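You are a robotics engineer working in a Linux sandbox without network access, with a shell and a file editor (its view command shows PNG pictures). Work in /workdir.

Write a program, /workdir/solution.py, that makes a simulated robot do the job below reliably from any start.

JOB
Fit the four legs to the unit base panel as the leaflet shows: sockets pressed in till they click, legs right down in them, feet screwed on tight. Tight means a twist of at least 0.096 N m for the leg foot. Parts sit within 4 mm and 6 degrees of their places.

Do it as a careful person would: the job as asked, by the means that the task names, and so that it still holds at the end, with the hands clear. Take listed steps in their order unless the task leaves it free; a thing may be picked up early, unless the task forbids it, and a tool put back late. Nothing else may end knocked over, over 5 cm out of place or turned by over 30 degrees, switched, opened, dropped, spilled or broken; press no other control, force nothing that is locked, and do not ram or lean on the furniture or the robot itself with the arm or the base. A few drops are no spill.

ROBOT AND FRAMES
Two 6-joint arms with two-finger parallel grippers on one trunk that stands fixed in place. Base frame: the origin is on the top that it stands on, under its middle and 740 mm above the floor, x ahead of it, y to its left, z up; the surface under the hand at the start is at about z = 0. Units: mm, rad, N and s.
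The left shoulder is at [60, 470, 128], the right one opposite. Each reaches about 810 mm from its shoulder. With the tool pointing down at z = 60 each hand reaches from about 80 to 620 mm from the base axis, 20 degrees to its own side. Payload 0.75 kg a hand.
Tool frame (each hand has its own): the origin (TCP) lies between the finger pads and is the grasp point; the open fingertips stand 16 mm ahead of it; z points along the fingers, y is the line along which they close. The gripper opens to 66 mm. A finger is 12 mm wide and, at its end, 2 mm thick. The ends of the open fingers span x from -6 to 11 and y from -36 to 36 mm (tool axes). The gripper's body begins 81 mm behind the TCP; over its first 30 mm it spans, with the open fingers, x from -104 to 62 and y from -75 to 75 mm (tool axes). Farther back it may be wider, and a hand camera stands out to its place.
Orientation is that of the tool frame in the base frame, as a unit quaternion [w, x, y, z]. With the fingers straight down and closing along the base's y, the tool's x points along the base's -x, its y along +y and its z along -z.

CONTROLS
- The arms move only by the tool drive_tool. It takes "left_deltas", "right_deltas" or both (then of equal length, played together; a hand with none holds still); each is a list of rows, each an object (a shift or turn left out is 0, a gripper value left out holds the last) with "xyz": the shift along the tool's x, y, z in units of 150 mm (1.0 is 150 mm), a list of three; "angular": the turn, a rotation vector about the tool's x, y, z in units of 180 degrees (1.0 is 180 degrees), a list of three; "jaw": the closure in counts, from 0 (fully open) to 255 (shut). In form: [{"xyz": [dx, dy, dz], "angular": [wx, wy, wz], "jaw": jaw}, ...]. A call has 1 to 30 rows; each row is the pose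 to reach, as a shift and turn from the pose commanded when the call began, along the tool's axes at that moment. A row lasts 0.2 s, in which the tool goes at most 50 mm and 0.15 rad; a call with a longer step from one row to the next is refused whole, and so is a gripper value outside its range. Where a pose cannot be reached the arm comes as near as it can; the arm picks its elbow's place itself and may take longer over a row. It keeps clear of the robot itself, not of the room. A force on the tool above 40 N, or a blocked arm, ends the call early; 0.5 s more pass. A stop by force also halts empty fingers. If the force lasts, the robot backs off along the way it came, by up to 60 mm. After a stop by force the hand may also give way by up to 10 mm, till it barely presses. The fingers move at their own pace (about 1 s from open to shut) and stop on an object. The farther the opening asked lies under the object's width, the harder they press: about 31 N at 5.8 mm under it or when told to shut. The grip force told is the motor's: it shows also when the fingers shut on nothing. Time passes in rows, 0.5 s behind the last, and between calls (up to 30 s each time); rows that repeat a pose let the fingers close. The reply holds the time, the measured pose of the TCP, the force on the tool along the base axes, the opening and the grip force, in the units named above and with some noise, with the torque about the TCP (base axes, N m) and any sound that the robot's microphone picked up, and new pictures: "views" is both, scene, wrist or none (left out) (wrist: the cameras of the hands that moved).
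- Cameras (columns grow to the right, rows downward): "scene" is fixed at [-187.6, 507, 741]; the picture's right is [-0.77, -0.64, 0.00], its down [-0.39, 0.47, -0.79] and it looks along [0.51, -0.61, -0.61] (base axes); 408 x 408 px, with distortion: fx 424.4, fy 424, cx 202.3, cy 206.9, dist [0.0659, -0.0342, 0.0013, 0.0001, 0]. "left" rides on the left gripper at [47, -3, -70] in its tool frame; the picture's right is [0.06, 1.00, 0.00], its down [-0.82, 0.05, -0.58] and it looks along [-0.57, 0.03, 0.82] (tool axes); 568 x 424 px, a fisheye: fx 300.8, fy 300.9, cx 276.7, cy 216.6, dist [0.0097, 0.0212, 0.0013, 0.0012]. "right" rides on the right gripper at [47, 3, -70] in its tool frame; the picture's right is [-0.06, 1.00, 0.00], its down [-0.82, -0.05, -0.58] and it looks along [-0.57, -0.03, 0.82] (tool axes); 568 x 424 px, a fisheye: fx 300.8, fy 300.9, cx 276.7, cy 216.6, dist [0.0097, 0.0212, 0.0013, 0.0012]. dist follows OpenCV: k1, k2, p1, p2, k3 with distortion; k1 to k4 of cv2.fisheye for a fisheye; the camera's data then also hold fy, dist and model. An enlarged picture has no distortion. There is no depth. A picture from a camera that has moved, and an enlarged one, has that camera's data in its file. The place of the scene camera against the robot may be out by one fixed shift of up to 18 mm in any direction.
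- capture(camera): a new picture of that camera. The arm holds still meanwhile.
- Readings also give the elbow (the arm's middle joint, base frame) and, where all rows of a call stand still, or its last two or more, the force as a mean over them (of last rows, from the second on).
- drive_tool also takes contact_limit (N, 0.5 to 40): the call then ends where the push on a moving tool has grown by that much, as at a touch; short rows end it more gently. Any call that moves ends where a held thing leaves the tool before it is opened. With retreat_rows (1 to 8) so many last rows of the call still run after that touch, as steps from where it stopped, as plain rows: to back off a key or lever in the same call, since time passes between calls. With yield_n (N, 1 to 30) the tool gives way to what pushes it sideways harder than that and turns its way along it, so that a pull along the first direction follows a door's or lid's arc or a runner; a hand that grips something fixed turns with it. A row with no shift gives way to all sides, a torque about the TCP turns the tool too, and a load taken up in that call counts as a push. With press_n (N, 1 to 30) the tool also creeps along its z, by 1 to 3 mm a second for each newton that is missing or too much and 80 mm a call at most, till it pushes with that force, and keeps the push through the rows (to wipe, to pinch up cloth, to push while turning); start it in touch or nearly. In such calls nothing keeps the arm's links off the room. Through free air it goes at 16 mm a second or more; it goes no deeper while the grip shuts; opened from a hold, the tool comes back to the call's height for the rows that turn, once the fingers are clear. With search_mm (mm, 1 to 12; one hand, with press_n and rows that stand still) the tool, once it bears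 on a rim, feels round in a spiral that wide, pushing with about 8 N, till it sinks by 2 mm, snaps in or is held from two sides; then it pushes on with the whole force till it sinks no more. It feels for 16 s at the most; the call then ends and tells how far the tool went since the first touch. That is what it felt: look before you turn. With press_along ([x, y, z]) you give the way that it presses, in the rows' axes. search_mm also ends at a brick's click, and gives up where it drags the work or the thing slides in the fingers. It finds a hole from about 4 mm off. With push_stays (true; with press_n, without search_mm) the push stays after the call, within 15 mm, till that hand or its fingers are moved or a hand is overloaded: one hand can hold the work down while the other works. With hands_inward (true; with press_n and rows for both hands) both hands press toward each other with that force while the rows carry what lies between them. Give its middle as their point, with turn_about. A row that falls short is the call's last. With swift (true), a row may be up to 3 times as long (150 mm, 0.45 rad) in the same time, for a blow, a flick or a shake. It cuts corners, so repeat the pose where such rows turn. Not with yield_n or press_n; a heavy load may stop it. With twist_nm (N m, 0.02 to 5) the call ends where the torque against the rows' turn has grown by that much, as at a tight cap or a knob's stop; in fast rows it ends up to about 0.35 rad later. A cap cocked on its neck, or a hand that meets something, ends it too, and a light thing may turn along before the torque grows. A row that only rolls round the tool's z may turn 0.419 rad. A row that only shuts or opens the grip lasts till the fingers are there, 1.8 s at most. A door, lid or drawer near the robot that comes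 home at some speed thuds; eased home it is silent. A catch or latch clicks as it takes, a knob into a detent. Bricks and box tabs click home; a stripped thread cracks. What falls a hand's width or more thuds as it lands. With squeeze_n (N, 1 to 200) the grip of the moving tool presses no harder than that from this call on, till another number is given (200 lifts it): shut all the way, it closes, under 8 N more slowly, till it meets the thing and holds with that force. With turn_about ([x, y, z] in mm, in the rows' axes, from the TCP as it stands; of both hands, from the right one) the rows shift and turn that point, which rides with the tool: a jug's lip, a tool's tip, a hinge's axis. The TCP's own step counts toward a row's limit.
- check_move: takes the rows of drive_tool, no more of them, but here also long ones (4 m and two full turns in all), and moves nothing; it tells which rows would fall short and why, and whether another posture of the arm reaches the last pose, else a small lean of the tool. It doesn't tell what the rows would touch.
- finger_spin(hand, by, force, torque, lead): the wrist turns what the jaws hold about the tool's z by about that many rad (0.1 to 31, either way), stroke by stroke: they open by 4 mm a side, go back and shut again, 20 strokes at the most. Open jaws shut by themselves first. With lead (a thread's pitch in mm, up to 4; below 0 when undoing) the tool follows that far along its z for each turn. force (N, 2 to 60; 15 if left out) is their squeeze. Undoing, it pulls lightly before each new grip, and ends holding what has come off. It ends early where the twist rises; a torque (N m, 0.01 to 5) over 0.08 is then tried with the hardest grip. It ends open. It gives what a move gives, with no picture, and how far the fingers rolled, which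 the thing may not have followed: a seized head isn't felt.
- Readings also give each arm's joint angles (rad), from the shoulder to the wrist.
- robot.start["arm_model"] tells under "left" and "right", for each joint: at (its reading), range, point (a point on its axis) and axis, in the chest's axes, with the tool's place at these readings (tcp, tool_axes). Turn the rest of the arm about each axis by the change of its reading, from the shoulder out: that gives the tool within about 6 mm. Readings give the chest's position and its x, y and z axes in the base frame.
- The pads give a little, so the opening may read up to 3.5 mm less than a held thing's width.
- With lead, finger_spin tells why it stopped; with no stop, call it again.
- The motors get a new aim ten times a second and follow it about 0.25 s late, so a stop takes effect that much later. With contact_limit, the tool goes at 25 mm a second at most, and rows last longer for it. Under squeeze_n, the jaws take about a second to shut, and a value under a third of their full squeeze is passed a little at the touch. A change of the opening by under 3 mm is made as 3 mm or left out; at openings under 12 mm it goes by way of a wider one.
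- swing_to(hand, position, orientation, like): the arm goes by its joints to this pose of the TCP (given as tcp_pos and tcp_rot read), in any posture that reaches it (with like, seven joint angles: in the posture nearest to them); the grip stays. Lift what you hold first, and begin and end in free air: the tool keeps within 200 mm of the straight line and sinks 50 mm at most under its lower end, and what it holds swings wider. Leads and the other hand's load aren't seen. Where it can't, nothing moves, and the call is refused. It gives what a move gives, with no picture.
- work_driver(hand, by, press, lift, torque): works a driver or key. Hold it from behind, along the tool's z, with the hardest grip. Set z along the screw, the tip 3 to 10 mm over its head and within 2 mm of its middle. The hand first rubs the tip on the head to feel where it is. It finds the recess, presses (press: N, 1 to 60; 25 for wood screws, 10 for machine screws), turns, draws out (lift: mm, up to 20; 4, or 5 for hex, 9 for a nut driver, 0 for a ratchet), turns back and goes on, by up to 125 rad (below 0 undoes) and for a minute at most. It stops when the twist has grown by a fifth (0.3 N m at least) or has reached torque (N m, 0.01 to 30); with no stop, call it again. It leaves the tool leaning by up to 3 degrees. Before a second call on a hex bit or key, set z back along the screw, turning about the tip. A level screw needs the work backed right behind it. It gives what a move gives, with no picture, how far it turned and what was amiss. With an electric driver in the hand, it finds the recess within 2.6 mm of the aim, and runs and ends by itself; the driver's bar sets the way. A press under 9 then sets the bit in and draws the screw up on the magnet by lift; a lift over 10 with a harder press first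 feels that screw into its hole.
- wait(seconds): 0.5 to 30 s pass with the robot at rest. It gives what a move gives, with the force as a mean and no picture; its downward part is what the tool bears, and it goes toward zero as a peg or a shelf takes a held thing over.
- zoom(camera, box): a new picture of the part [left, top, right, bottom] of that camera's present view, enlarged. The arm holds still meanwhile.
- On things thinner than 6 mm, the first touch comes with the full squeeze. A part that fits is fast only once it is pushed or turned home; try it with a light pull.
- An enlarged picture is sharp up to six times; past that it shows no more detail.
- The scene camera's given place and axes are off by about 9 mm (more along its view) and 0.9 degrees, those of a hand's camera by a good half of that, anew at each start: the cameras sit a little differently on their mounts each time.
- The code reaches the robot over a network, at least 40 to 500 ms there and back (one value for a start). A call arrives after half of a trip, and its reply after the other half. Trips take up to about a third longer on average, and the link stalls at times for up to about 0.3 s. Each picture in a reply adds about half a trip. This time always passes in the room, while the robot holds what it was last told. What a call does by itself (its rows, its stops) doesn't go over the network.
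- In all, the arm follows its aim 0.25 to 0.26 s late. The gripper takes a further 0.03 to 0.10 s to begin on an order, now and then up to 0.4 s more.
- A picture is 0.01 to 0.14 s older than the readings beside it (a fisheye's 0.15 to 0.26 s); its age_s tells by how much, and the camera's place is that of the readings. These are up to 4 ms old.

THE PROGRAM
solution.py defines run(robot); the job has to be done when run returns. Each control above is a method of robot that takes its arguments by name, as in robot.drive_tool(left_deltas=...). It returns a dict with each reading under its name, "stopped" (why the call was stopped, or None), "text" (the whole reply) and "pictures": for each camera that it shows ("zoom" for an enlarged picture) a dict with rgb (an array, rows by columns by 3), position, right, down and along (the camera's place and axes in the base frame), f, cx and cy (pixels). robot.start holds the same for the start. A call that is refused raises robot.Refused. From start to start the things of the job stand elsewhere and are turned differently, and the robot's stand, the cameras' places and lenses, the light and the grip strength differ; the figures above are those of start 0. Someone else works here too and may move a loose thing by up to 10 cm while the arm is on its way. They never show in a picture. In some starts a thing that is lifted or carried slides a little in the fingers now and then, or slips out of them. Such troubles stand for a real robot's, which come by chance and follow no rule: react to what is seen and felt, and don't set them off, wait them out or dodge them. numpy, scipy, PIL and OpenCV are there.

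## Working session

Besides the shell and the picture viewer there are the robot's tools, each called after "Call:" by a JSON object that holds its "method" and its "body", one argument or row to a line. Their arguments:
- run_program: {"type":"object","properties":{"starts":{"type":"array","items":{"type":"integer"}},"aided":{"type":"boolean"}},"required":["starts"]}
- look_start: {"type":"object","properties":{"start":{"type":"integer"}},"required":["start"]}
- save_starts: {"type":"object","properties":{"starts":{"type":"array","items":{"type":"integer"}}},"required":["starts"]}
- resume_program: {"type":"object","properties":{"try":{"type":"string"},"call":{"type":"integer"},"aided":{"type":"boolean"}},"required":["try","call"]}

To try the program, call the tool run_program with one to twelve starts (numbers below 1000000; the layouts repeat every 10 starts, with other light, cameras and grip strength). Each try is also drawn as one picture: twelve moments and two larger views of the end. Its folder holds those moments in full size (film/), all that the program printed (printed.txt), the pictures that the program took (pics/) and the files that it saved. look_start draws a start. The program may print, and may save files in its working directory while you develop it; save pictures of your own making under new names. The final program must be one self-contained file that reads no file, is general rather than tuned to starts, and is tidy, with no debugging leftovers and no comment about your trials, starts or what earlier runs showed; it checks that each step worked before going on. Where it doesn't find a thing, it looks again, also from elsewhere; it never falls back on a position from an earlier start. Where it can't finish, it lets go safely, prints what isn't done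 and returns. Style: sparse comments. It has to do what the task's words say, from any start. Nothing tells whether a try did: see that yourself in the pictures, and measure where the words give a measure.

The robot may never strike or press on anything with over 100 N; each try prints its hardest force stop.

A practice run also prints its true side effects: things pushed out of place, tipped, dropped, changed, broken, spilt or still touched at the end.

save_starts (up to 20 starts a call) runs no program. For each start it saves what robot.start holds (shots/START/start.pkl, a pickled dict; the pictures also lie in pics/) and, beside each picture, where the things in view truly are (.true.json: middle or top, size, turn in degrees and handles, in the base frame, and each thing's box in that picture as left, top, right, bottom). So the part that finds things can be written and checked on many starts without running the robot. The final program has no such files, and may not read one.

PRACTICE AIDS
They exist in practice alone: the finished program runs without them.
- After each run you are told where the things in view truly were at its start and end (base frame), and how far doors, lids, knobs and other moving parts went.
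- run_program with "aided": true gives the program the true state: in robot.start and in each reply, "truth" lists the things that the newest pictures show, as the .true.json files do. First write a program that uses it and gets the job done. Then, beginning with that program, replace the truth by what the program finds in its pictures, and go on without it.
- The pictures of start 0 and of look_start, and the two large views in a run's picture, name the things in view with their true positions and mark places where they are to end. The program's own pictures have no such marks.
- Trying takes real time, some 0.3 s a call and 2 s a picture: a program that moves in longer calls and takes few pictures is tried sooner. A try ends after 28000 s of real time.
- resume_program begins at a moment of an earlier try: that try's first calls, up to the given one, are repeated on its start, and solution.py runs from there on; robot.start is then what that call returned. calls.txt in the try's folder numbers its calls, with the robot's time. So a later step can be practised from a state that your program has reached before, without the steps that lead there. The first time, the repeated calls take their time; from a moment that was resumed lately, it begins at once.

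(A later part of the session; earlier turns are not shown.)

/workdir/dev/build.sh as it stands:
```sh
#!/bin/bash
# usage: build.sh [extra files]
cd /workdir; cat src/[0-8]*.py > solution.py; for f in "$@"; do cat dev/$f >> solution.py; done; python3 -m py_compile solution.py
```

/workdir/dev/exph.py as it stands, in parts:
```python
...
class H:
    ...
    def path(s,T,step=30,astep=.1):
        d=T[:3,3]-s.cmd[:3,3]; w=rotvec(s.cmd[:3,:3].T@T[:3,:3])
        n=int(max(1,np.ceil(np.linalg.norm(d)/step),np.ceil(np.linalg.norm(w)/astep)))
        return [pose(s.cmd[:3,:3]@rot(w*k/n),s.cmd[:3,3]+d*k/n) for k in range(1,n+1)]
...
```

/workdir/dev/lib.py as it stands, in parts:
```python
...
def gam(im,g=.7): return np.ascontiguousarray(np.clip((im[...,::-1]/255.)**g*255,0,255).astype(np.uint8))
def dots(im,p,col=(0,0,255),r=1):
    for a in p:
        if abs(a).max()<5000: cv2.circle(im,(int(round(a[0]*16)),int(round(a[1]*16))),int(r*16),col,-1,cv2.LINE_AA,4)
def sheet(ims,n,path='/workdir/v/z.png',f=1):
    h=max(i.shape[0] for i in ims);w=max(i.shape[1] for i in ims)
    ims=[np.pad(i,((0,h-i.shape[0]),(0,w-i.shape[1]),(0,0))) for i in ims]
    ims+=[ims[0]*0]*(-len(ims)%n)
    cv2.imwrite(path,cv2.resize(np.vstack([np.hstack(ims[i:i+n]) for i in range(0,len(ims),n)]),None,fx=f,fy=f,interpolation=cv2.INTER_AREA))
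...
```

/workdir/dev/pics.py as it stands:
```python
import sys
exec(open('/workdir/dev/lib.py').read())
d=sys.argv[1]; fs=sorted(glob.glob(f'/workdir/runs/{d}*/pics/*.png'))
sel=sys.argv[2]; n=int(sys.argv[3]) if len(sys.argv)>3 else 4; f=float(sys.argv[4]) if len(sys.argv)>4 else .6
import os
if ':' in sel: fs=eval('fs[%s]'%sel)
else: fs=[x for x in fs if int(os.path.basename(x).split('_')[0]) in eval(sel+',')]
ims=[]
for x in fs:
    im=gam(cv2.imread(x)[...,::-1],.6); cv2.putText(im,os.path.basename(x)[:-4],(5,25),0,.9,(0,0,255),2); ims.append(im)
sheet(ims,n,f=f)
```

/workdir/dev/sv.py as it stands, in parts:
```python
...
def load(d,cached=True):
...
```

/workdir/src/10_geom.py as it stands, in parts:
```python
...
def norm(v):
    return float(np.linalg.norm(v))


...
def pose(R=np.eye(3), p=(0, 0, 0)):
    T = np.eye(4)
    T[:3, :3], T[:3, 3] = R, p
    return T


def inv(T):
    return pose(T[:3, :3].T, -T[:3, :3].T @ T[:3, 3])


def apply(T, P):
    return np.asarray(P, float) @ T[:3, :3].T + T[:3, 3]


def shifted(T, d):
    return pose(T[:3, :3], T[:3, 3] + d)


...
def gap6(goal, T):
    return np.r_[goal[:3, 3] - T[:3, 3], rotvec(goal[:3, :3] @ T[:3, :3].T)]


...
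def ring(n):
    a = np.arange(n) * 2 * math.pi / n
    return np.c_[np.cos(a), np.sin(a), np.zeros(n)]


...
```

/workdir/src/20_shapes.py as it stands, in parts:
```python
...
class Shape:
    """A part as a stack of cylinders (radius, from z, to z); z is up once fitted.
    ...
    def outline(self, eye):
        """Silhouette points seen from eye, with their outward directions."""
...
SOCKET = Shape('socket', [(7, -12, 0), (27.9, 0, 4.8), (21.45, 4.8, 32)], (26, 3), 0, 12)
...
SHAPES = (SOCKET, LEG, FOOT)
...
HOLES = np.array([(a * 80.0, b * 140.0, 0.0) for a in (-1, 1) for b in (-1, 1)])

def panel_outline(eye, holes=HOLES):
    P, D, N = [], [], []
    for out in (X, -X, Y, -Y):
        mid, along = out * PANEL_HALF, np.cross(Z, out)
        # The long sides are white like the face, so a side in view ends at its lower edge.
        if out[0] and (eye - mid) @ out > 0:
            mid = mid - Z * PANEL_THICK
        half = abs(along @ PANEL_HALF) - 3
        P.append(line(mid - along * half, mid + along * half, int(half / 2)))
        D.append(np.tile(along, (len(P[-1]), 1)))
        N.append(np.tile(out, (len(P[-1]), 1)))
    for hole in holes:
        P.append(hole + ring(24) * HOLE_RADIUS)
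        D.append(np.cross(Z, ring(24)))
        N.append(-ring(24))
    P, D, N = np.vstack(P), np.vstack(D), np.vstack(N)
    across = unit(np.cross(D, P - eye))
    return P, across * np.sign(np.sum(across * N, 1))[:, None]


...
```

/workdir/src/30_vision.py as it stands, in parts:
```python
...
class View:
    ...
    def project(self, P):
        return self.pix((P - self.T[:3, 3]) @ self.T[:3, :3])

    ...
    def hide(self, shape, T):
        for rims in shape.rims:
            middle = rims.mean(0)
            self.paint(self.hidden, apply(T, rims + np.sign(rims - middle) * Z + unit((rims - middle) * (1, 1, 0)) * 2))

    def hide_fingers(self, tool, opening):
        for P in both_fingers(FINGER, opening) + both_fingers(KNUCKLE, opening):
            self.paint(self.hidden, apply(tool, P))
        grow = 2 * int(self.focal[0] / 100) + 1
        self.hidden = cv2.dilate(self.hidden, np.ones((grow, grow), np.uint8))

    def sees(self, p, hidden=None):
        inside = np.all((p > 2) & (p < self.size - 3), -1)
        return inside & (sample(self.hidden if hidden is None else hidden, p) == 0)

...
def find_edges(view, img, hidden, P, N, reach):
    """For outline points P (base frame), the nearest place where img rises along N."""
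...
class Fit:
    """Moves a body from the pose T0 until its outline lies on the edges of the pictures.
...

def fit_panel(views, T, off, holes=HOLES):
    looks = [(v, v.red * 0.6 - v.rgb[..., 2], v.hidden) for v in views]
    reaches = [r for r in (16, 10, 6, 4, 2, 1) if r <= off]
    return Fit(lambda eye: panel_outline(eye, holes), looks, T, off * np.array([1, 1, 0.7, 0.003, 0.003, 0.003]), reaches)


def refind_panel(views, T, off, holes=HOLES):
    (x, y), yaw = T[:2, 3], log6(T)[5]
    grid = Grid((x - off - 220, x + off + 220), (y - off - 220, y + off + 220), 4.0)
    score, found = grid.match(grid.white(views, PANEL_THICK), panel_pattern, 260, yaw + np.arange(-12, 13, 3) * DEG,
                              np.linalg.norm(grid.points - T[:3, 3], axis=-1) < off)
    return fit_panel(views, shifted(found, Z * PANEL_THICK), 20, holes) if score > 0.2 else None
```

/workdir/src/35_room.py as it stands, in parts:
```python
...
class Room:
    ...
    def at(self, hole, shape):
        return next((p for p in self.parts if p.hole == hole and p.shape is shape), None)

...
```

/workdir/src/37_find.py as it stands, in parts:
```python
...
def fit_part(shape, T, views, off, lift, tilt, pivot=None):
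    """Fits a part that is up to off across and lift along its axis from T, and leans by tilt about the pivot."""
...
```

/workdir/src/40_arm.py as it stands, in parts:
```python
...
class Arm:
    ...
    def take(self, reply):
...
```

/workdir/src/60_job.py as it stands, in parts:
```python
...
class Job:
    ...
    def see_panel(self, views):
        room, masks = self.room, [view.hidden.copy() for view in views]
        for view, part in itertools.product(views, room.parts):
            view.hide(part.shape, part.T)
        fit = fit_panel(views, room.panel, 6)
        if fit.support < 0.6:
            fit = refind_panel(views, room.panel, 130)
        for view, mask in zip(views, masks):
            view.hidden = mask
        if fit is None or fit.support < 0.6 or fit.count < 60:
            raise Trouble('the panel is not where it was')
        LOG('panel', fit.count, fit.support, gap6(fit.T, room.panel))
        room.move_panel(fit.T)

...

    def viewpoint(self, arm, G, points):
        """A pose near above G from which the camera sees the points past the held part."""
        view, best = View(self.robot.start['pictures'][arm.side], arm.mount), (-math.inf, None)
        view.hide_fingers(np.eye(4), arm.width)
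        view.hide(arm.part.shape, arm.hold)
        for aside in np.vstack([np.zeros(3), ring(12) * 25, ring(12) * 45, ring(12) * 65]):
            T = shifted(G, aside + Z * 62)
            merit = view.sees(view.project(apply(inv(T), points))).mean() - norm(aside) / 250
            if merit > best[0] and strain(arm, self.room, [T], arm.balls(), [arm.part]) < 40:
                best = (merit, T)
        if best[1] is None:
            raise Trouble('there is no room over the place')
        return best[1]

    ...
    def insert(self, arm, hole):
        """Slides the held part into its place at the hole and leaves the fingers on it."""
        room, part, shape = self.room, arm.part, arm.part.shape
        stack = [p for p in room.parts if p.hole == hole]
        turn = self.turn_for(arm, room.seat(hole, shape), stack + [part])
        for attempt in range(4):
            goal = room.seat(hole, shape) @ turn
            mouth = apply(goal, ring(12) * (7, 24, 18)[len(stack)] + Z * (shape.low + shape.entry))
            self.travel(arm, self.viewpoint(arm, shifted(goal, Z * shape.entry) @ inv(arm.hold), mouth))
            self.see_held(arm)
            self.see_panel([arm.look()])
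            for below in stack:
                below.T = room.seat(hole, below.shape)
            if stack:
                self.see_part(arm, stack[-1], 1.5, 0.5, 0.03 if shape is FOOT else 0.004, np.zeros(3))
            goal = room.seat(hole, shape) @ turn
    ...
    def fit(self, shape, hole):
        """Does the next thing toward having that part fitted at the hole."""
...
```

Call:
{"method": "run_program", "body": {
  "starts": [0],
  "aided": true
}}

```text
start 0: the program ran to its end; ended at 164 s after 120 calls; force stops 0; side effects: leg socket is still touched; picture: runs/013_start0/film.png
truly, at the start (base frame, mm): unit leg middle [376.0, -496.0, 48.0], turned 143.0 degrees; unit leg middle [270.0, -415.0, 48.0], turned -88.0 degrees; unit leg middle [475.0, -380.0, 48.0], turned -103.0 degrees; unit leg middle [568.0, -394.0, 48.0], turned -180.0 degrees; leg socket middle [439.0, 293.0, 22.0], turned 123.0 degrees; leg foot middle [417.0, -670.0, 21.0], turned -141.0 degrees; leg socket middle [501.0, 120.0, 22.0], turned 113.0 degrees; leg foot middle [149.0, -296.0, 21.0], turned -32.0 degrees; leg socket middle [274.0, 215.0, 22.0], turned -89.0 degrees; leg foot middle [493.0, -486.0, 21.0], turned -34.0 degrees; leg socket middle [338.0, 138.0, 28.0], turned -90.0 degrees; leg foot middle [689.0, -534.0, 21.0], turned 80.0 degrees; unit base panel middle [400.0, -150.0, 9.0], turned -90.0 degrees
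truly, at the end (base frame, mm): unit leg middle [376.0, -496.0, 48.0], turned 143.0 degrees; unit leg middle [270.0, -415.0, 48.0], turned -88.0 degrees; unit leg middle [475.0, -380.0, 48.0], turned -103.0 degrees; unit leg middle [568.0, -394.0, 48.0], turned -180.0 degrees; leg socket middle [439.0, 293.0, 22.0], turned 123.0 degrees; leg foot middle [417.0, -670.0, 21.0], turned -141.0 degrees; leg socket middle [480.0, -9.0, 97.0], turned 103.0 degrees; leg foot middle [149.0, -296.0, 21.0], turned -32.0 degrees; leg socket middle [274.0, 215.0, 22.0], turned -89.0 degrees; leg foot middle [493.0, -486.0, 21.0], turned -34.0 degrees; leg socket middle [338.0, 138.0, 28.0], turned -90.0 degrees; leg foot middle [689.0, -534.0, 21.0], turned 80.0 degrees; unit base panel middle [400.0, -150.0, 9.0], turned -90.0 degrees; leaflet middle [698.0, -135.0, 133.0], turned -89.0 degrees
, in fit
    depth = self.insert(arm, hole)
  File "solution.py", line 1252, in insert
    self.see_panel([arm.look()])
    ~~~~~~~~~~~~~~^^^^^^^^^^^^^^
  File "solution.py", line 1151, in see_panel
    raise Trouble('the panel is not where it was')
<run_path>.Trouble: the panel is not where it was

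calls 120 t 163.4 missing 12
```

```bash
cd /workdir; grep -v '^  ' runs/013_start0/log.txt | cut -c1-400; python3 dev/pics.py 013 -5: 3 .7
```

```text
102 126s panel 1314 0.94 [-0.1  0.4  0.3 -0.2  0.2 -0.1]
102 126s stock True 12
102 126s right [-0.6  0.1  0.3  0.7  0.4 -3.   0.1  0.   0.5  0.1] [-0.2  0.8 -0.6] [-0.2 -0.2 -0.1]
102 126s left [-0.1  0.1 -0.   0.8 -0.5  4.8 -0.   0.   0.2  0.1] [-0.  -0.1 -0.4] [-0.1 -0.  -0.2]
102 126s panel [ 399.  -150.9   18.3   -0.2    0.2   -0.5] leaflet [ 604. -140.    0.    0.    0.    2.]
102 126s [('socket', [501, 118, 23], 0), ('socket', [339, 137, 29], 0), ('leg', [473, -382, 48], 0), ('leg', [565, -396, 48], 0), ('socket', [275, 215, 23], 28), ('leg', [268, -416, 49], 0), ('foot', [148, -296, 21], 0), ('socket', [440, 291, 23], 0), ('foot', [490, -488, 20], 0), ('leg', [373, -497, 49], 1), ('foot', [685, -537, 21], 0), ('foot', [413, -671, 21], 0)]
102 126s ---- carry socket 3 left [501.  118.2  22.7] 30.00 False
105 148s see socket 124 0.98 [ 0.2 -0.4 -0.5  0.1 -0.1 -0. ]
112 156s at [-0.1  0.3  1.6 -0.3 -0.2  0.1]
116 160s see socket 92 0.99 [ 0.4 -0.8  1.2 -0.1  0.2  0. ]
119 163s see socket 91 0.98 [ 0.2 -0.4  0.1  0.1  0.  -0. ]
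120 163s Traceback (most recent call last):
<run_path>.Trouble: the panel is not where it was
```

View /workdir/v/z.png

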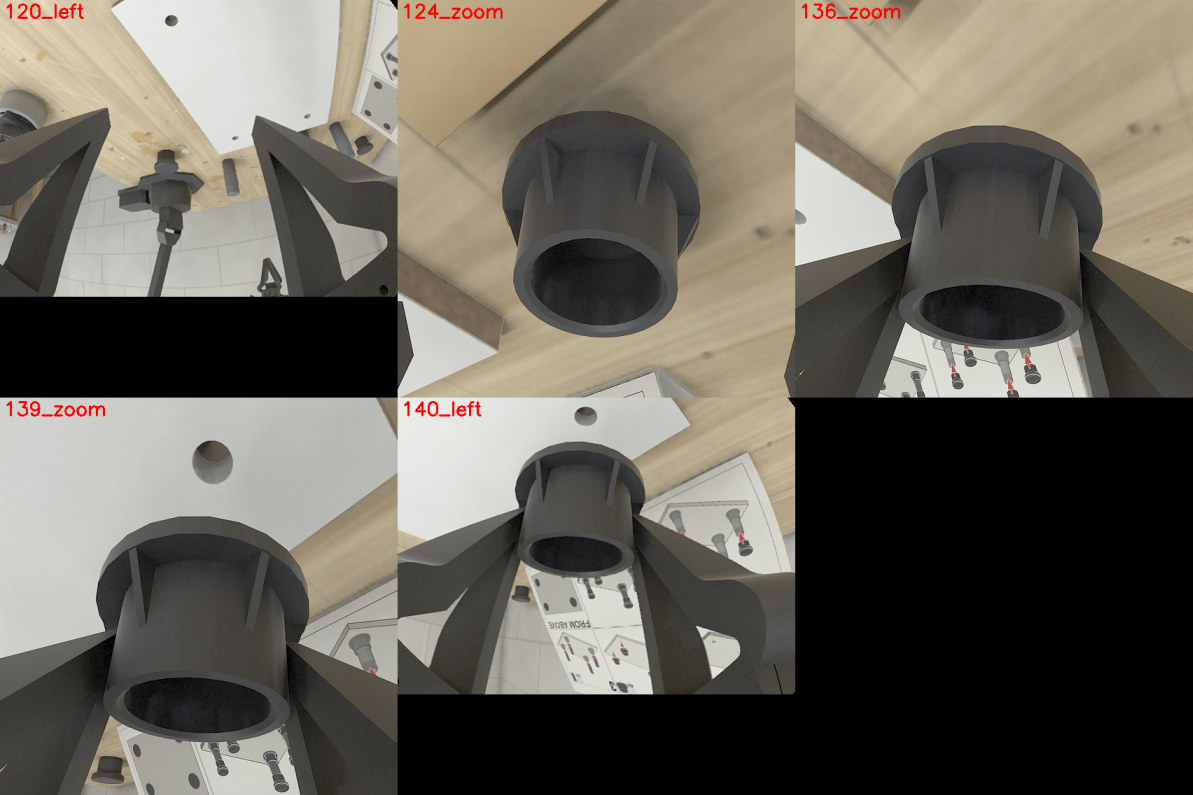

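```bash
cd /workdir; python3 - <<'E'
s=open('src/30_vision.py').read()
a=s.index("def fit_panel("); b=s.index("def refind_panel(")
s=s[:a]+'''def fit_panel(views, T, off, lift=None):
    lift = 0.7 * off if lift is None else lift
    return Fit(panel_outline, [(v, v.red * 0.6 - v.rgb[..., 2], v.hidden) for v in views], T,
               (off, off, lift, lift / 240, lift / 240, off / 330), [r for r in (16, 10, 6, 4, 2, 1) if r <= off])


'''+s[b:]
s=s.replace("def refind_panel(views, T, off, holes=HOLES):","def refind_panel(views, T, off):").replace("20, holes) if","20) if")
open('src/30_vision.py','w').write(s)
s=open('src/20_shapes.py').read()
s=s.replace("def panel_outline(eye, holes=HOLES):","def panel_outline(eye):").replace("for hole in holes:","for hole in HOLES:")
open('src/20_shapes.py','w').write(s)
s=open('src/60_job.py').read()
s=s.replace('''        fit = fit_panel(views, room.panel, 6)
        if fit.support < 0.6:''','''        fit = fit_panel(views, room.panel, 6, 1.0)
        if fit.support < 0.6 and len(views) > 1:''').replace("fit.count < 60:","fit.count < 25:")
s=s.replace('''    def viewpoint(self, arm, G, points):
        """A pose near above G from which the camera sees the points past the held part."""''','''    def viewpoint(self, arm, G, mouth):
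        """A pose near above G from which the camera sees the mouth and the panel's edges past the held part."""
        edges = apply(self.room.panel, panel_outline(Z * 300)[0])
        edges = edges[np.linalg.norm((edges - mouth.mean(0))[:, :2], axis=1) < 200]''')
s=s.replace("merit = view.sees(view.project(apply(inv(T), points))).mean() - norm(aside) / 250","merit = sum(view.sees(view.project(apply(inv(T), P))).mean() for P in (mouth, edges)) - norm(aside) / 300")
s=s.replace("ring(12) * (7, 24, 18)[len(stack)]","ring(12) * (10, 26, 20)[len(stack)]").replace("stack = [p for p in room.parts if p.hole == hole]\n        turn","stack = [room.at(hole, below) for below in SHAPES[:SHAPES.index(shape)]]\n        turn")
open('src/60_job.py','w').write(s)
E
dev/build.sh dbg.py
```

```text
(no output)
```

Call:
{"method": "run_program", "body": {
  "starts": [0],
  "aided": true
}}

```text
start 0: the program ran to its end; ended at 583 s after 464 calls; force stops 0; side effects: unit leg is still touched; picture: runs/014_start0/film.png
truly, at the start (base frame, mm): unit leg middle [376.0, -496.0, 48.0], turned 143.0 degrees; unit leg middle [270.0, -415.0, 48.0], turned -88.0 degrees; unit leg middle [475.0, -380.0, 48.0], turned -103.0 degrees; unit leg middle [568.0, -394.0, 48.0], turned -180.0 degrees; leg socket middle [439.0, 293.0, 22.0], turned 123.0 degrees; leg foot middle [417.0, -670.0, 21.0], turned -141.0 degrees; leg socket middle [501.0, 120.0, 22.0], turned 113.0 degrees; leg foot middle [149.0, -296.0, 21.0], turned -32.0 degrees; leg socket middle [274.0, 215.0, 22.0], turned -89.0 degrees; leg foot middle [493.0, -486.0, 21.0], turned -34.0 degrees; leg socket middle [338.0, 138.0, 28.0], turned -90.0 degrees; leg foot middle [689.0, -534.0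, 21.0], turned 80.0 degrees; unit base panel middle [400.0, -150.0, 9.0], turned -90.0 degrees
truly, at the end (base frame, mm): unit leg middle [376.0, -496.0, 48.0], turned 143.0 degrees; unit leg middle [481.0, -286.0, 143.0], turned -73.0 degrees; unit leg middle [477.0, -7.0, 71.0], turned -63.0 degrees; unit leg middle [317.0, -8.0, 71.0], turned -129.0 degrees; leg socket middle [319.0, -288.0, 28.0], turned 68.0 degrees; leg foot middle [417.0, -670.0, 21.0], turned -141.0 degrees; leg socket middle [477.0, -7.0, 28.0], turned 104.0 degrees; leg foot middle [149.0, -296.0, 21.0], turned -32.0 degrees; leg socket middle [479.0, -287.0, 28.0], turned 24.0 degrees; leg foot middle [493.0, -486.0, 21.0], turned -34.0 degrees; leg socket middle [317.0, -8.0, 28.0], turned -101.0 degrees; leg foot middle [689.0, -534.0, 21.0], turned 80.0 degrees; unit base panel middle [398.0, -148.0, 9.0], turned -90.0 degrees; leaflet middle [698.0, -135.0, 133.0], turned -89.0 degrees
line 1352, in work
    self.fit(*self.missing()[0])
    ~~~~~~~~^^^^^^^^^^^^^^^^^^^^
  File "solution.py", line 1330, in fit
    depth = self.insert(arm, hole)
  File "solution.py", line 1281, in insert
    raise Trouble(f'the {shape.name} does not go in')
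<run_path>.Trouble: the leg does not go in

calls 464 t 582.5 missing 6
```

```bash
cd /workdir; grep -v '^  [ F]' runs/014_start0/log.txt | tail -n +7 | cut -c1-220 | head -90
```

```text
102 126s ---- carry socket 3 left [501.3 118.2  22.1] 30.00 False
105 150s see socket 123 0.97 [-0.4 -0.  -0.3 -0.  -0.  -0. ]
112 157s at [-0.1 -1.  -0.3  0.1 -0.   0.2]
116 162s see socket 92 0.97 [ 2.1 -0.   1.4 -1.1  0.5  0. ]
119 165s see socket 90 0.96 [ 0.3 -0.5  0.1  0.1 -0.  -0. ]
120 165s panel 53 0.88 [-1.2 -0.2 -0.5  0.1 -0.   0.1]
127 173s over [ 0.7 -0.1  0.  -0.3  0.5  0.1]
128 173s    truth over [('socket', [478.0, -10.0, 42.0], 103.0, 1), ('panel', [400.0, -150.0, 9.0], -90.0, 0)]
129 175s entered 6.81 [4.5, -5.0, 5.7]
130 176s sunk 1.22 [7.5, -7.0, 10.7]
131 180s    ! drive_tool heard: snap
131 180s press 19 True snap None [ -1.5   2.5 -17.    0.3   0.9   0. ]
135 184s see socket 124 0.98 [-1.2  1.5  0.1 -0.2 -0.1 -0. ]
136 184s    truth placed [('socket', [478.0, -8.0, 28.0], 104.0, 0), ('panel', [399.0, -149.0, 9.0], -90.0, 0)]
136 184s ---- carry socket 1 left [338.5 137.   28.7] 15.00 False
139 188s see socket 116 0.99 [-0.  -0.1  0.1 -0.1  0.  -0. ]
146 196s at [ 0.2  0.   1.   0.   0.2 -0.3]
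150 201s see socket 74 0.84 [-0.  -0.1  0.7  0.2  0.3 -0. ]
153 204s see socket 88 1.00 [-0.  -0.9  0.1  0.   0.  -0. ]
154 204s panel 188 0.94 [-0.7  1.2  0.3 -0.1  0.   0.3]
161 212s over [-0.1 -0.2  0.1  0.5  0.  -0.1]
162 212s    truth over [('socket', [318.0, -9.0, 42.0], -100.0, 0), ('panel', [399.0, -149.0, 9.0], -90.0, 0)]
163 214s entered 7.27 [0.6, -2.4, 5.6]
164 215s sunk 1.78 [4.1, -8.3, 12.1]
165 218s    ! drive_tool heard: snap
165 218s press 19 True snap None [ -0.7   0.8 -14.2   0.    0.5   0.1]
169 222s see socket 119 0.99 [-0.1  0.7  0.8 -0.2 -0.2 -0. ]
170 222s    truth placed [('socket', [317.0, -8.0, 28.0], -101.0, 0), ('panel', [398.0, -148.0, 9.0], -90.0, 0)]
170 222s ---- carry socket 2 left [274.6 214.9  22.3] 30.00 [397.3 -80.1  29.9]
173 233s see socket 117 0.94 [-0.6 -0.8  0.2  0.1  0.7  0. ]
180 240s at [-0.8  0.8 -0.2  0.1  0.1 -0.2]
184 245s see socket 95 1.00 [-0.4 -0.7  1.5  0.4 -0.5  0.3]
187 252s see socket 89 0.96 [ 0.6 -1.6  0.1 -0.3  0.1 -0. ]
194 260s over [-0.7 -0.1 -1.1  0.5  0.6 -0. ]
197 264s ---- carry socket 2 right [397.3 -80.1  39.9] 0.00 False
201 274s see socket 110 1.00 [ 0.9  0.9  0.6  0.2 -0.1  0. ]
208 282s at [-1.1 -0.6 -1.8  0.   0.  -0.1]
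212 286s see socket 76 0.93 [ 0.3 -0.3  1.4  0.7 -0.1 -0. ]
215 290s see socket 83 1.00 [-0.2 -1.5  0.7 -0.1  0.   0. ]
216 290s panel 48 0.89 [-0.7  1.6  0.1 -0.   0.   0.1]
223 298s over [ 0.1  0.3 -0.2 -0.3  0.2  0.2]
224 298s    truth over [('socket', [478.0, -288.0, 43.0], 24.0, 0), ('panel', [398.0, -148.0, 9.0], -90.0, 0)]
225 300s entered 6.72 [1.6, -0.1, 5.6]
226 301s sunk 0.73 [9.3, 3.6, 16.6]
227 304s    ! drive_tool heard: snap
227 304s press 19 True snap None [ -0.1   0.7 -16.2   0.   -0.1   0.2]
231 308s see socket 110 1.00 [ 0.3  0.   0.2  0.1 -0.3  0. ]
232 308s    truth placed [('socket', [479.0, -287.0, 28.0], 24.0, 0), ('panel', [398.0, -148.0, 9.0], -90.0, 0)]
232 308s ---- carry socket 0 left [440.3 291.3  22.2] 30.00 [396.5 -78.5  29.9]
236 317s see socket 114 0.90 [-0.7  0.1  0.1  0.2 -0.1  0. ]
243 325s at [-0.3 -0.1 -0.7  0.3  0.3 -0.3]
247 330s see socket 93 0.98 [ 0.1  0.3  1.1 -0.5  0.2 -0. ]
250 335s see socket 74 0.79 [-0.  -0.5 -0.2 -0.   0.   0. ]
257 342s over [-0.9  0.6 -1.9  0.1 -0.1 -0.3]
260 347s ---- carry socket 0 right [396.5 -78.5  39.9] 0.00 False
264 357s see socket 108 1.00 [ 1.5 -0.4  0.5  0.3 -0.1  0. ]
271 365s at [ 0.3 -0.1 -0.3  0.1  0.3 -0.3]
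275 370s see socket 73 0.90 [-0.3  0.3  1.4 -0.  -0.3  0. ]
278 373s see socket 81 1.00 [-1.1 -1.4 -0.4 -0.1  0.1  0. ]
279 373s panel 164 0.99 [-0.1  0.2 -0.1 -0.  -0.1  0.1]
286 382s over [-0.7 -0.1 -0.8 -0.1 -0.1  0.2]
287 382s    truth over [('socket', [319.0, -288.0, 43.0], 68.0, 0), ('panel', [398.0, -148.0, 9.0], -90.0, 0)]
288 384s entered 6.56 [-1.7, 1.9, 7.1]
289 385s    ! drive_tool heard: snap
289 385s sunk 0.45 [-1.6, 1.3, 20.3]
293 390s see socket 107 1.00 [ 0.1  0.1  0.8  0.2 -0.   0. ]
294 390s    truth placed [('socket', [319.0, -288.0, 28.0], 68.0, 0), ('panel', [398.0, -148.0, 9.0], -90.0, 0)]
294 390s ---- carry leg 3 right [ 472.4 -382.7   48.5] 30.00 False
297 395s see leg 122 0.67 [-0.9  0.8  0.3  0.  -0.1  0. ]
304 402s at [-1.  -0.3  0.1 -0.1  0.3 -0.2]
308 407s see leg 120 0.85 [ 1.5 -0.1  0.8  0.1 -2.3  0. ]
311 412s see leg 124 0.87 [-0.1  0.4 -0.1  0.5 -0.1 -0. ]
312 412s panel 53 1.00 [ 0.  -0.1 -0.   0.  -0.  -0.3]
313 412s see socket 86 0.98 [0.  0.2 0.5 0.  0.  0. ]
320 421s over [-0.5  0.1  2.  -0.4  0.   0.1]
321 421s    truth over [('leg', [479.0, -6.0, 98.0], -63.0, 3), ('socket', [477.0, -7.0, 28.0], 104.0, 0), ('panel', [398.0, -148.0, 9.0], -90.0, 0)]
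322 423s entered 21.13 [-5.4, -5.6, -0.9]
323 424s sunk 14.42 [4.2, 4.9, 5.6]
324 426s sunk 8.73 [0.8, 2.3, 4.9]
325 427s sunk 5.43 [1.6, 1.0, 5.6]
326 428s sunk 4.63 [-0.1, 1.7, 5.7]
330 432s see leg 120 0.85 [-0.2  0.2 -0.4  0.  -0.1  0. ]
331 432s panel 53 1.00 [-0.1 -0.4 -0.  -0.   0.   0.1]
332 432s see socket 75 0.99 [0.4 0.3 0.2 0.  0.  0. ]
339 441s over [ 0.2 -0.3  0.4 -0.2  0.2  0.1]
340 441s    truth over [('leg', [478.0, -6.0, 99.0], -63.0, 2), ('socket', [477.0, -7.0, 28.0], 104.0, 0), ('panel', [398.0, -148.0, 9.0], -90.0, 0)]
341 443s entered 21.49 [6.9, 6.1, 4.8]
342 445s sunk 10.59 [6.4, 6.5, 6.1]
343 446s sunk 3.49 [2.9, 4.1, 5.5]
344 447s sunk 2.99 [2.4, 2.9, 5.7]
```

```bash
cd /workdir; grep -v '^  [ F]' runs/014_start0/log.txt | tail -n +97 | cut -c1-150 | grep -v -e ' panel ' | head -60; python3 dev/pics.py 014 -16:-4 4 .6
```

```text
345 450s press 6 True  None [ -2.4  -1.8 -28.4  -0.4   0.3  -0.1]
349 455s see leg 102 0.98 [-0.7 -0.8  1.1 -0.1  0.1 -0. ]
350 455s    truth placed [('leg', [477.0, -7.0, 71.0], -63.0, 0), ('socket', [477.0, -7.0, 28.0], 104.0, 0), ('panel', [398.0, -148.0, 9.0], -90.0, 0)
350 455s ---- carry leg 1 right [ 564.9 -396.2   48.1] 15.00 False
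353 461s see leg 160 0.86 [-0.7  0.4  1.   0.2  0.1 -0. ]
360 468s at [-1.2 -0.7  0.8 -0.1  0.1 -0.2]
364 473s see leg 123 0.92 [ 1.1  0.8  0.1  0.2 -1.7 -0. ]
367 479s see leg 131 0.98 [-0.   0.2  0.4  0.2 -0.3  0. ]
369 479s see socket 107 0.97 [-0.1  0.   1.1  0.1  0.1  0. ]
376 488s over [ 0.4 -0.3  0.1 -0.3  0.1 -0.1]
377 488s    truth over [('leg', [317.0, -6.0, 99.0], -130.0, 2), ('socket', [317.0, -8.0, 28.0], -101.0, 0), ('panel', [398.0, -148.0, 9.0], -90.0, 0)
378 489s entered 19.88 [1.0, 0.1, 5.8]
379 491s sunk 4.43 [-2.3, -3.8, 3.0]
380 492s sunk 1.72 [4.6, 7.0, 17.6]
381 495s press 6 True  None [ -0.1  -0.3 -28.1  -0.3   0.1   0.1]
385 499s see leg 100 0.99 [-0.5 -1.   1.5 -0.  -0.  -0. ]
386 499s    truth placed [('leg', [317.0, -8.0, 71.0], -129.0, 0), ('socket', [317.0, -8.0, 28.0], -101.0, 0), ('panel', [398.0, -148.0, 9.0], -90.0, 
386 499s ---- carry leg 2 right [ 268.4 -416.    48.2] 0.00 False
389 505s see leg 160 0.94 [-0.8  0.6  1.7 -0.1 -0.3 -0. ]
396 513s at [-0.1 -0.5 -0.1  0.1 -0.2  0.3]
400 517s see leg 123 0.99 [ 0.7 -0.1  0.8 -0.1 -0.9 -0. ]
403 522s see leg 112 0.93 [ 0.8  0.7  0.2  0.  -0.  -0. ]
405 522s see socket 111 1.00 [ 0.4  0.5  0.2  0.   0.1 -0. ]
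412 530s over [-1.1 -0.2 -1.5 -0.1  0.2 -0.1]
413 530s    truth over [('leg', [481.0, -287.0, 101.0], -73.0, 1), ('socket', [479.0, -287.0, 28.0], 24.0, 0), ('panel', [398.0, -148.0, 9.0], -90.0, 
414 532s entered 25.61 [9.5, 4.2, 6.0]
418 536s see leg 113 0.92 [ 0.9  0.1 -0.1 -0.   0.   0. ]
420 536s see socket 111 1.00 [ 0.3  0.6  0.1  0.   0.1 -0. ]
427 545s over [ 0.4 -0.1 -1.6  0.2  0.1 -0.2]
428 545s    truth over [('leg', [479.0, -287.0, 101.0], -72.0, 1), ('socket', [479.0, -287.0, 28.0], 24.0, 0), ('panel', [398.0, -148.0, 9.0], -90.0, 
429 546s entered 25.56 [8.7, 3.6, 3.4]
433 550s see leg 116 0.95 [ 1.1 -0.1  0.5 -0.  -0.1  0. ]
435 550s see socket 109 1.00 [ 0.3  0.5 -0.   0.1  0.  -0. ]
442 559s over [-0.1  1.1 -0.4 -0.2  0.   0.1]
443 559s    truth over [('leg', [480.0, -288.0, 99.0], -73.0, 1), ('socket', [479.0, -287.0, 28.0], 24.0, 0), ('panel', [398.0, -148.0, 9.0], -90.0, 0
444 561s entered 24.49 [4.2, 2.6, 4.5]
445 562s sunk 16.89 [0.4, 1.6, 5.7]
446 564s sunk 8.68 [1.7, 1.0, 5.8]
447 565s sunk 3.70 [1.0, 2.5, 6.1]
448 566s sunk 3.20 [0.3, 0.3, 5.1]
452 570s see leg 115 0.95 [ 0.4  0.1  0.3 -0.   0.  -0. ]
454 570s see socket 111 1.00 [ 0.3  0.5 -0.1  0.1  0.   0. ]
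461 579s over [ 0.4 -0.4 -2.1 -0.   0.  -0.1]
462 579s    truth over [('leg', [479.0, -287.0, 101.0], -73.0, 1), ('socket', [479.0, -287.0, 28.0], 24.0, 0), ('panel', [398.0, -148.0, 9.0], -90.0, 
463 581s entered 24.68 [11.9, 5.8, 2.4]
464 582s Traceback (most recent call last):
<run_path>.Trouble: the leg does not go in
```

View /workdir/v/z.png

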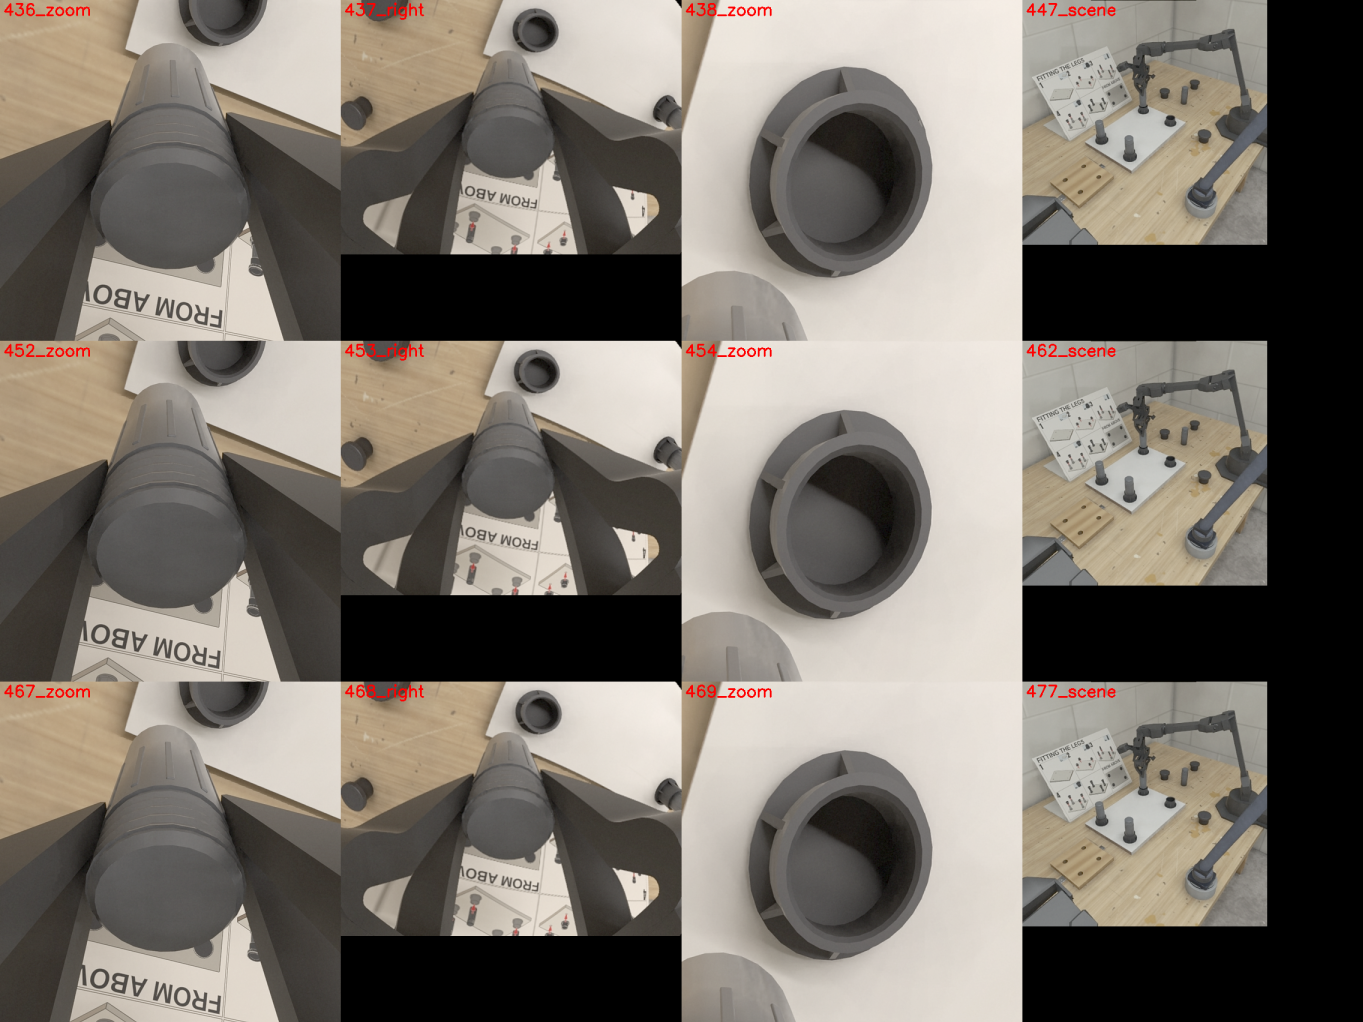

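```bash
cd /workdir; ls runs/014_start0/pics/*.png | tail -n 48 | head -24 | xargs -n1 basename | tr '\n' ' '; python3 dev/pics.py 014 317,328,331,369 2 1
```

```text
264_zoom.png 276_zoom.png 279_zoom.png 294_zoom.png 306_zoom.png 309_zoom.png 310_right.png 318_scene.png 324_zoom.png 325_scene.png 328_zoom.png 339_zoom.png 343_zoom.png 344_right.png 345_zoom.png 353_scene.png 362_zoom.png 363_right.png 364_zoom.png 372_scene.png 381_zoom.png 382_scene.png 385_zoom.png 396_zoom.png 
```

```bash
cd /workdir; python3 dev/pics.py 014 328,339,385,381 2 1
```

```text
(no output)
```

View /workdir/v/z.png

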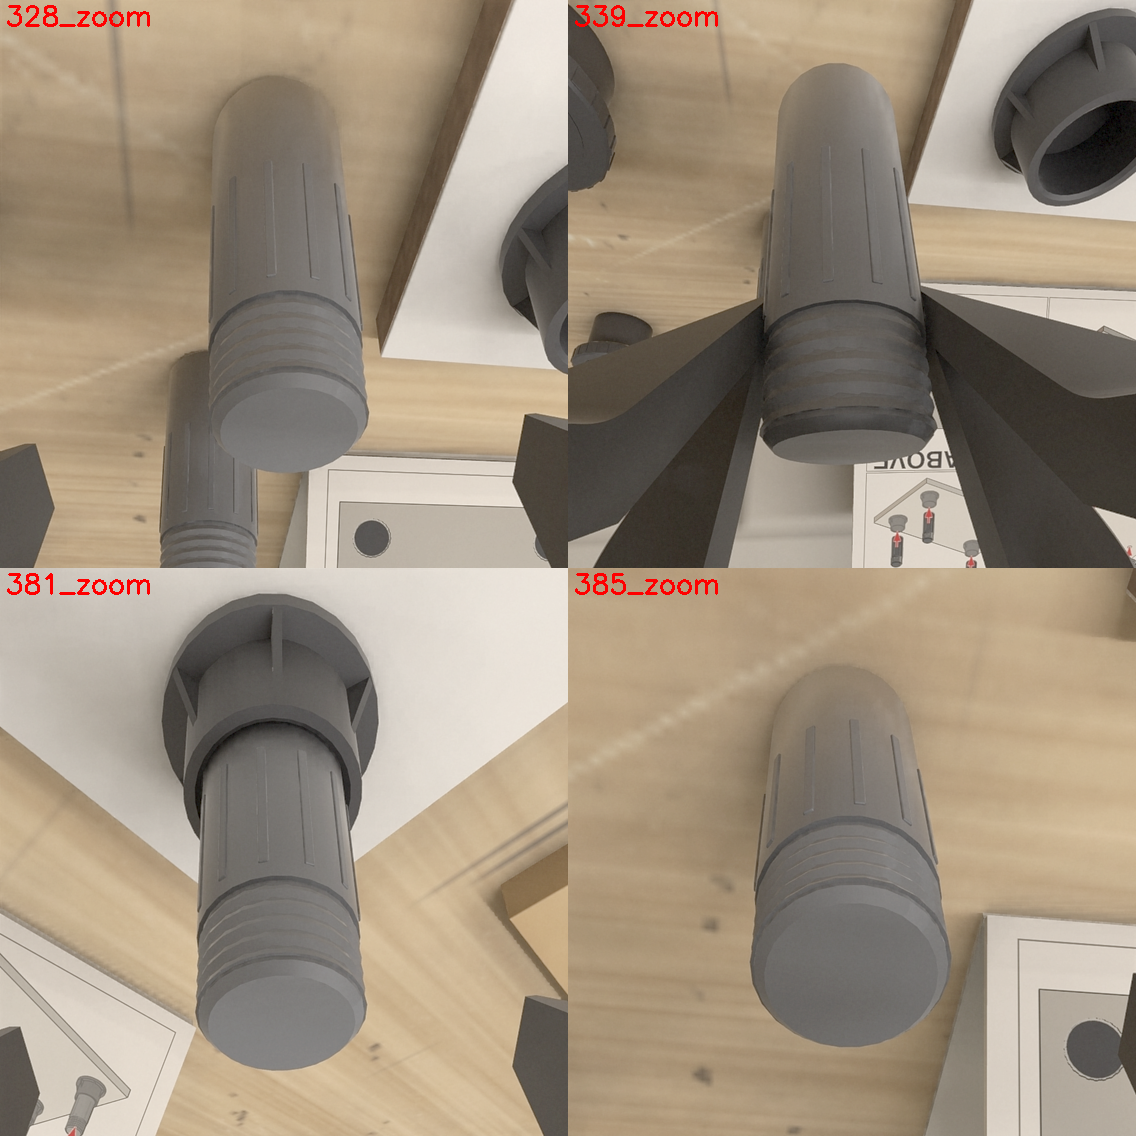

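```bash
cd /workdir; cat > dev/jr.py <<'E'
exec(open('/workdir/dev/lib.py').read())
import os
class Run:
    def __init__(s,d):
        s.d=d=glob.glob('/workdir/runs/'+d+'*')[0]; s.log=pickle.load(open(d+'/log.pkl','rb'))
        dics,s.panel,s.leaflet,s.parts=pickle.load(open(d+'/state.pkl','rb')); s.arms={}
        for dic in dics:
            a=Arm.__new__(Arm); a.__dict__.update(dic); s.arms[a.side]=a
        fs=[f for f in sorted(glob.glob(d+'/pics/*.png'),key=lambda f:int(os.path.basename(f).split('_')[0])) if not os.path.basename(f).startswith('000')]
        ks=[i for i,(n,kw,r) in enumerate(s.log) if n in('capture','zoom')]
        s.files={k+1:f for k,f in zip(ks,fs)}
    def arm(s,n,side):
        a=s.arms[side]
        r=next(r for _,_,r in s.log[:n][::-1] if side+'_tcp_pos' in r); a.take(r); return a
    def view(s,n):
        f=s.files[n]; pic=json.load(open(f[:-4]+'.json')); pic['rgb']=cv2.imread(f)[...,::-1]
        if 'f' not in pic: pic['f']=pic['fx']
        a=s.arm(n,s.log[n-1][1]['camera']); v=View(pic,a.T@a.mount,a.q); v.hide_fingers(a.T,a.width); v.tool=a.T
        return v
def overlay(v,S,T,col=(0,0,255),im=None):
    im=gam(v.rgb,.6) if im is None else im
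    p=v.project(apply(T,S.outline(apply(inv(T),v.T[:3,3]))[0])); dots(im,p[v.sees(p)],col); return im
E
cat > dev/c7.py <<'E'
exec(open('/workdir/dev/jr.py').read())
R=Run('014'); items=[]
for pre,at,held,p in ((297,304,(308,311),(471.5,-382,0)),(353,360,(364,367),(564.2,-395.8,0)),(389,396,(400,403),(267.6,-415.4,0))):
    T=pose(p=p); items.append([R.view(pre),T]); hold=inv(R.arm(at+1,'right').T)@T
    for h in held: v=R.view(h); items.append([v,v.tool@hold])
items+= [[R.view(349),pose(p=(476.5,-7.5,23))],[R.view(385),pose(p=(316.5,-8.5,23))]]
for it in items[-2:]: it[0].hide(SOCKET,shifted(it[1],-5*Z))
def make(x):
    r0,h0,r1,r2,r3,r4,h4=x
    return Shape('leg',[(r0,0,h0),(r1,h0,73),(r2,73,91),(r3,91,h4),(r4,h4,96)],(76,20),5,27)
x=np.array([15.5,1.5,16.75,16.2,16.4,14.2,93.2])
def score(x,show=False):
    S=make(x); tot=0; ims=[]
    for v,T in items:
        f=fit_part(S,T,[v],5,4,.003); P,N=S.outline(apply(inv(f.T),v.T[:3,3]))
        q,n,sc,seen,ok=find_edges(v,v.red,v.hidden,apply(f.T,P),N@f.T[:3,:3].T,2)
        m=np.sum((q-v.project(apply(f.T,P)))*n,1)/sc; tot+=np.mean(np.minimum(m[ok]**2,.5))
        if show:
            g=fit_part(S,f.T,[v],5,6,.12,Z*76)
            print(gap6(f.T,T)[:3],(gap6(g.T,f.T)*[1,1,1,57,57,57]).round(1),[ '%.1f'%np.median(m[ok&(P[:,2]>=a)&(P[:,2]<b)]) if (ok&(P[:,2]>=a)&(P[:,2]<b)).any() else '-' for a,b in((0,4),(4,33),(33,70),(70,90),(90,95),(95,97))])
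            ims.append(overlay(v,S,f.T))
    if show: sheet(ims[:6],3,f=.8)
    return tot
print(score(x,True))
best=score(x)
for step in (.5,.25,.25,.1):
    for i in range(7):
        for s in(1,-1):
            while True:
                y=x.copy(); y[i]+=s*step*(2 if i in(0,1,5,6) else 1); c=score(y)
                if c<best-1e-4 and y[1]>.2: best,x=c,y
                else: break
print(x,best); score(x,True)
E
time python3 dev/c7.py
```

```text
[-0.1   0.11  0.77] [ 0.  -0.   0.1 -0.  -0.2  0. ] ['-0.0', '-0.1', '0.1', '-0.0', '0.0', '0.0']
[ 0.92 -0.05  0.12] [ 0.2  0.   0.2  0.1 -1.8  0. ] ['-0.0', '0.0', '0.7', '-', '0.2', '0.0']
[0.54 0.73 0.08] [ 0.2  0.2  0.3  1.9 -1.7  0. ] ['0.0', '0.2', '0.6', '-', '0.1', '0.0']
[-0.14 -0.27  1.43] [-0.1 -0.1  0.5 -0.  -0.3  0. ] ['-0.1', '-0.0', '0.2', '0.1', '-0.0', '-0.0']
[ 0.99  0.62 -0.38] [-0.1 -0.1  0.9  0.2 -1.6 -0. ] ['-0.0', '0.2', '0.5', '-', '0.1', '-0.0']
[ 0.12  1.17 -0.43] [ 0.1 -0.1  1.   1.4 -1.1  0. ] ['-0.0', '0.1', '0.5', '-', '0.1', '-0.0']
[-0.14  0.02  1.93] [ 0.   0.   0.2  0.  -0.1  0. ] ['0.0', '-0.0', '0.3', '0.1', '0.0', '-']
[-0.18 -0.1   0.47] [-0.  -0.   1.1  0.  -1.  -0. ] ['-0.0', '0.1', '0.3', '-', '0.2', '-0.0']
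[-0.19 -0.16  0.49] [-0.  -0.   1.2  0.3 -1.  -0. ] ['-0.0', '0.1', '0.3', '-', '0.1', '-0.0']
[-0.63 -1.88  1.52] [-1.9 -1.3  0.4 -0.7  1.1  0. ] ['-', '-', '0.1', '0.1', '0.0', '-0.0']
[-0.52 -1.21  2.59] [-0.5 -1.9  0.1 -1.2  0.3 -0. ] ['-', '-', '0.3', '0.1', '-0.0', '0.1']
0.8103249896034898
[15.2   3.5  16.75 16.2  16.15 13.7  93.2 ] 0.5737925401757163
[-1.14  0.15  1.75] [-0.1 -0.5 -0.5 -0.5  0.6 -0. ] ['0.2', '-0.4', '0.1', '-0.1', '-0.0', '0.0']
[-0.1  -0.    0.45] [ 0.1  0.   0.1  0.1 -1.3 -0. ] ['-0.0', '-0.1', '0.4', '-', '0.2', '0.0']
[-0.02 -0.09  0.41] [ 0.1  0.1  0.1  0.6 -0.6  0. ] ['0.0', '0.0', '0.2', '-', '0.0', '-0.0']
[-0.97 -0.65  2.83] [ 0.  -0.1  0.1 -0.1 -0.1  0. ] ['-0.0', '-0.1', '0.1', '-0.1', '-0.0', '0.1']
[0.3  0.47 0.2 ] [ 0.  -0.   0.5  0.1 -0.9 -0. ] ['-0.0', '-0.0', '0.3', '-', '0.1', '-0.0']
[-0.17  0.53  0.17] [ 0.  -0.   0.7  1.  -0.7  0. ] ['-0.0', '-0.0', '0.3', '-', '0.1', '-0.0']
[-0.6   0.14  3.67] [ 0.1  0.2  0.5  0.2 -0.2  0. ] ['-0.0', '-0.3', '0.1', '-0.1', '0.0', '-']
[-0.52 -0.14  1.08] [-0.  -0.1  0.6 -0.  -0.5 -0. ] ['-0.0', '-0.0', '0.2', '-', '0.1', '-0.0']
[-0.5  -0.3   1.13] [-0.  -0.   0.7  0.1 -0.6 -0. ] ['-0.0', '-0.0', '0.2', '-', '0.1', '-0.0']
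[-1.14 -2.28  2.36] [-1.4 -0.8  0.2 -0.5  0.8  0. ] ['-', '-', '0.0', '-0.1', '0.0', '-0.0']
[-0.93 -1.94  3.95] [-0.2 -0.6  0.  -0.4  0.2 -0. ] ['-', '-', '0.1', '-0.1', '0.0', '-']
real	0m9.362s
user	0m9.469s
sys	0m0.072s
```

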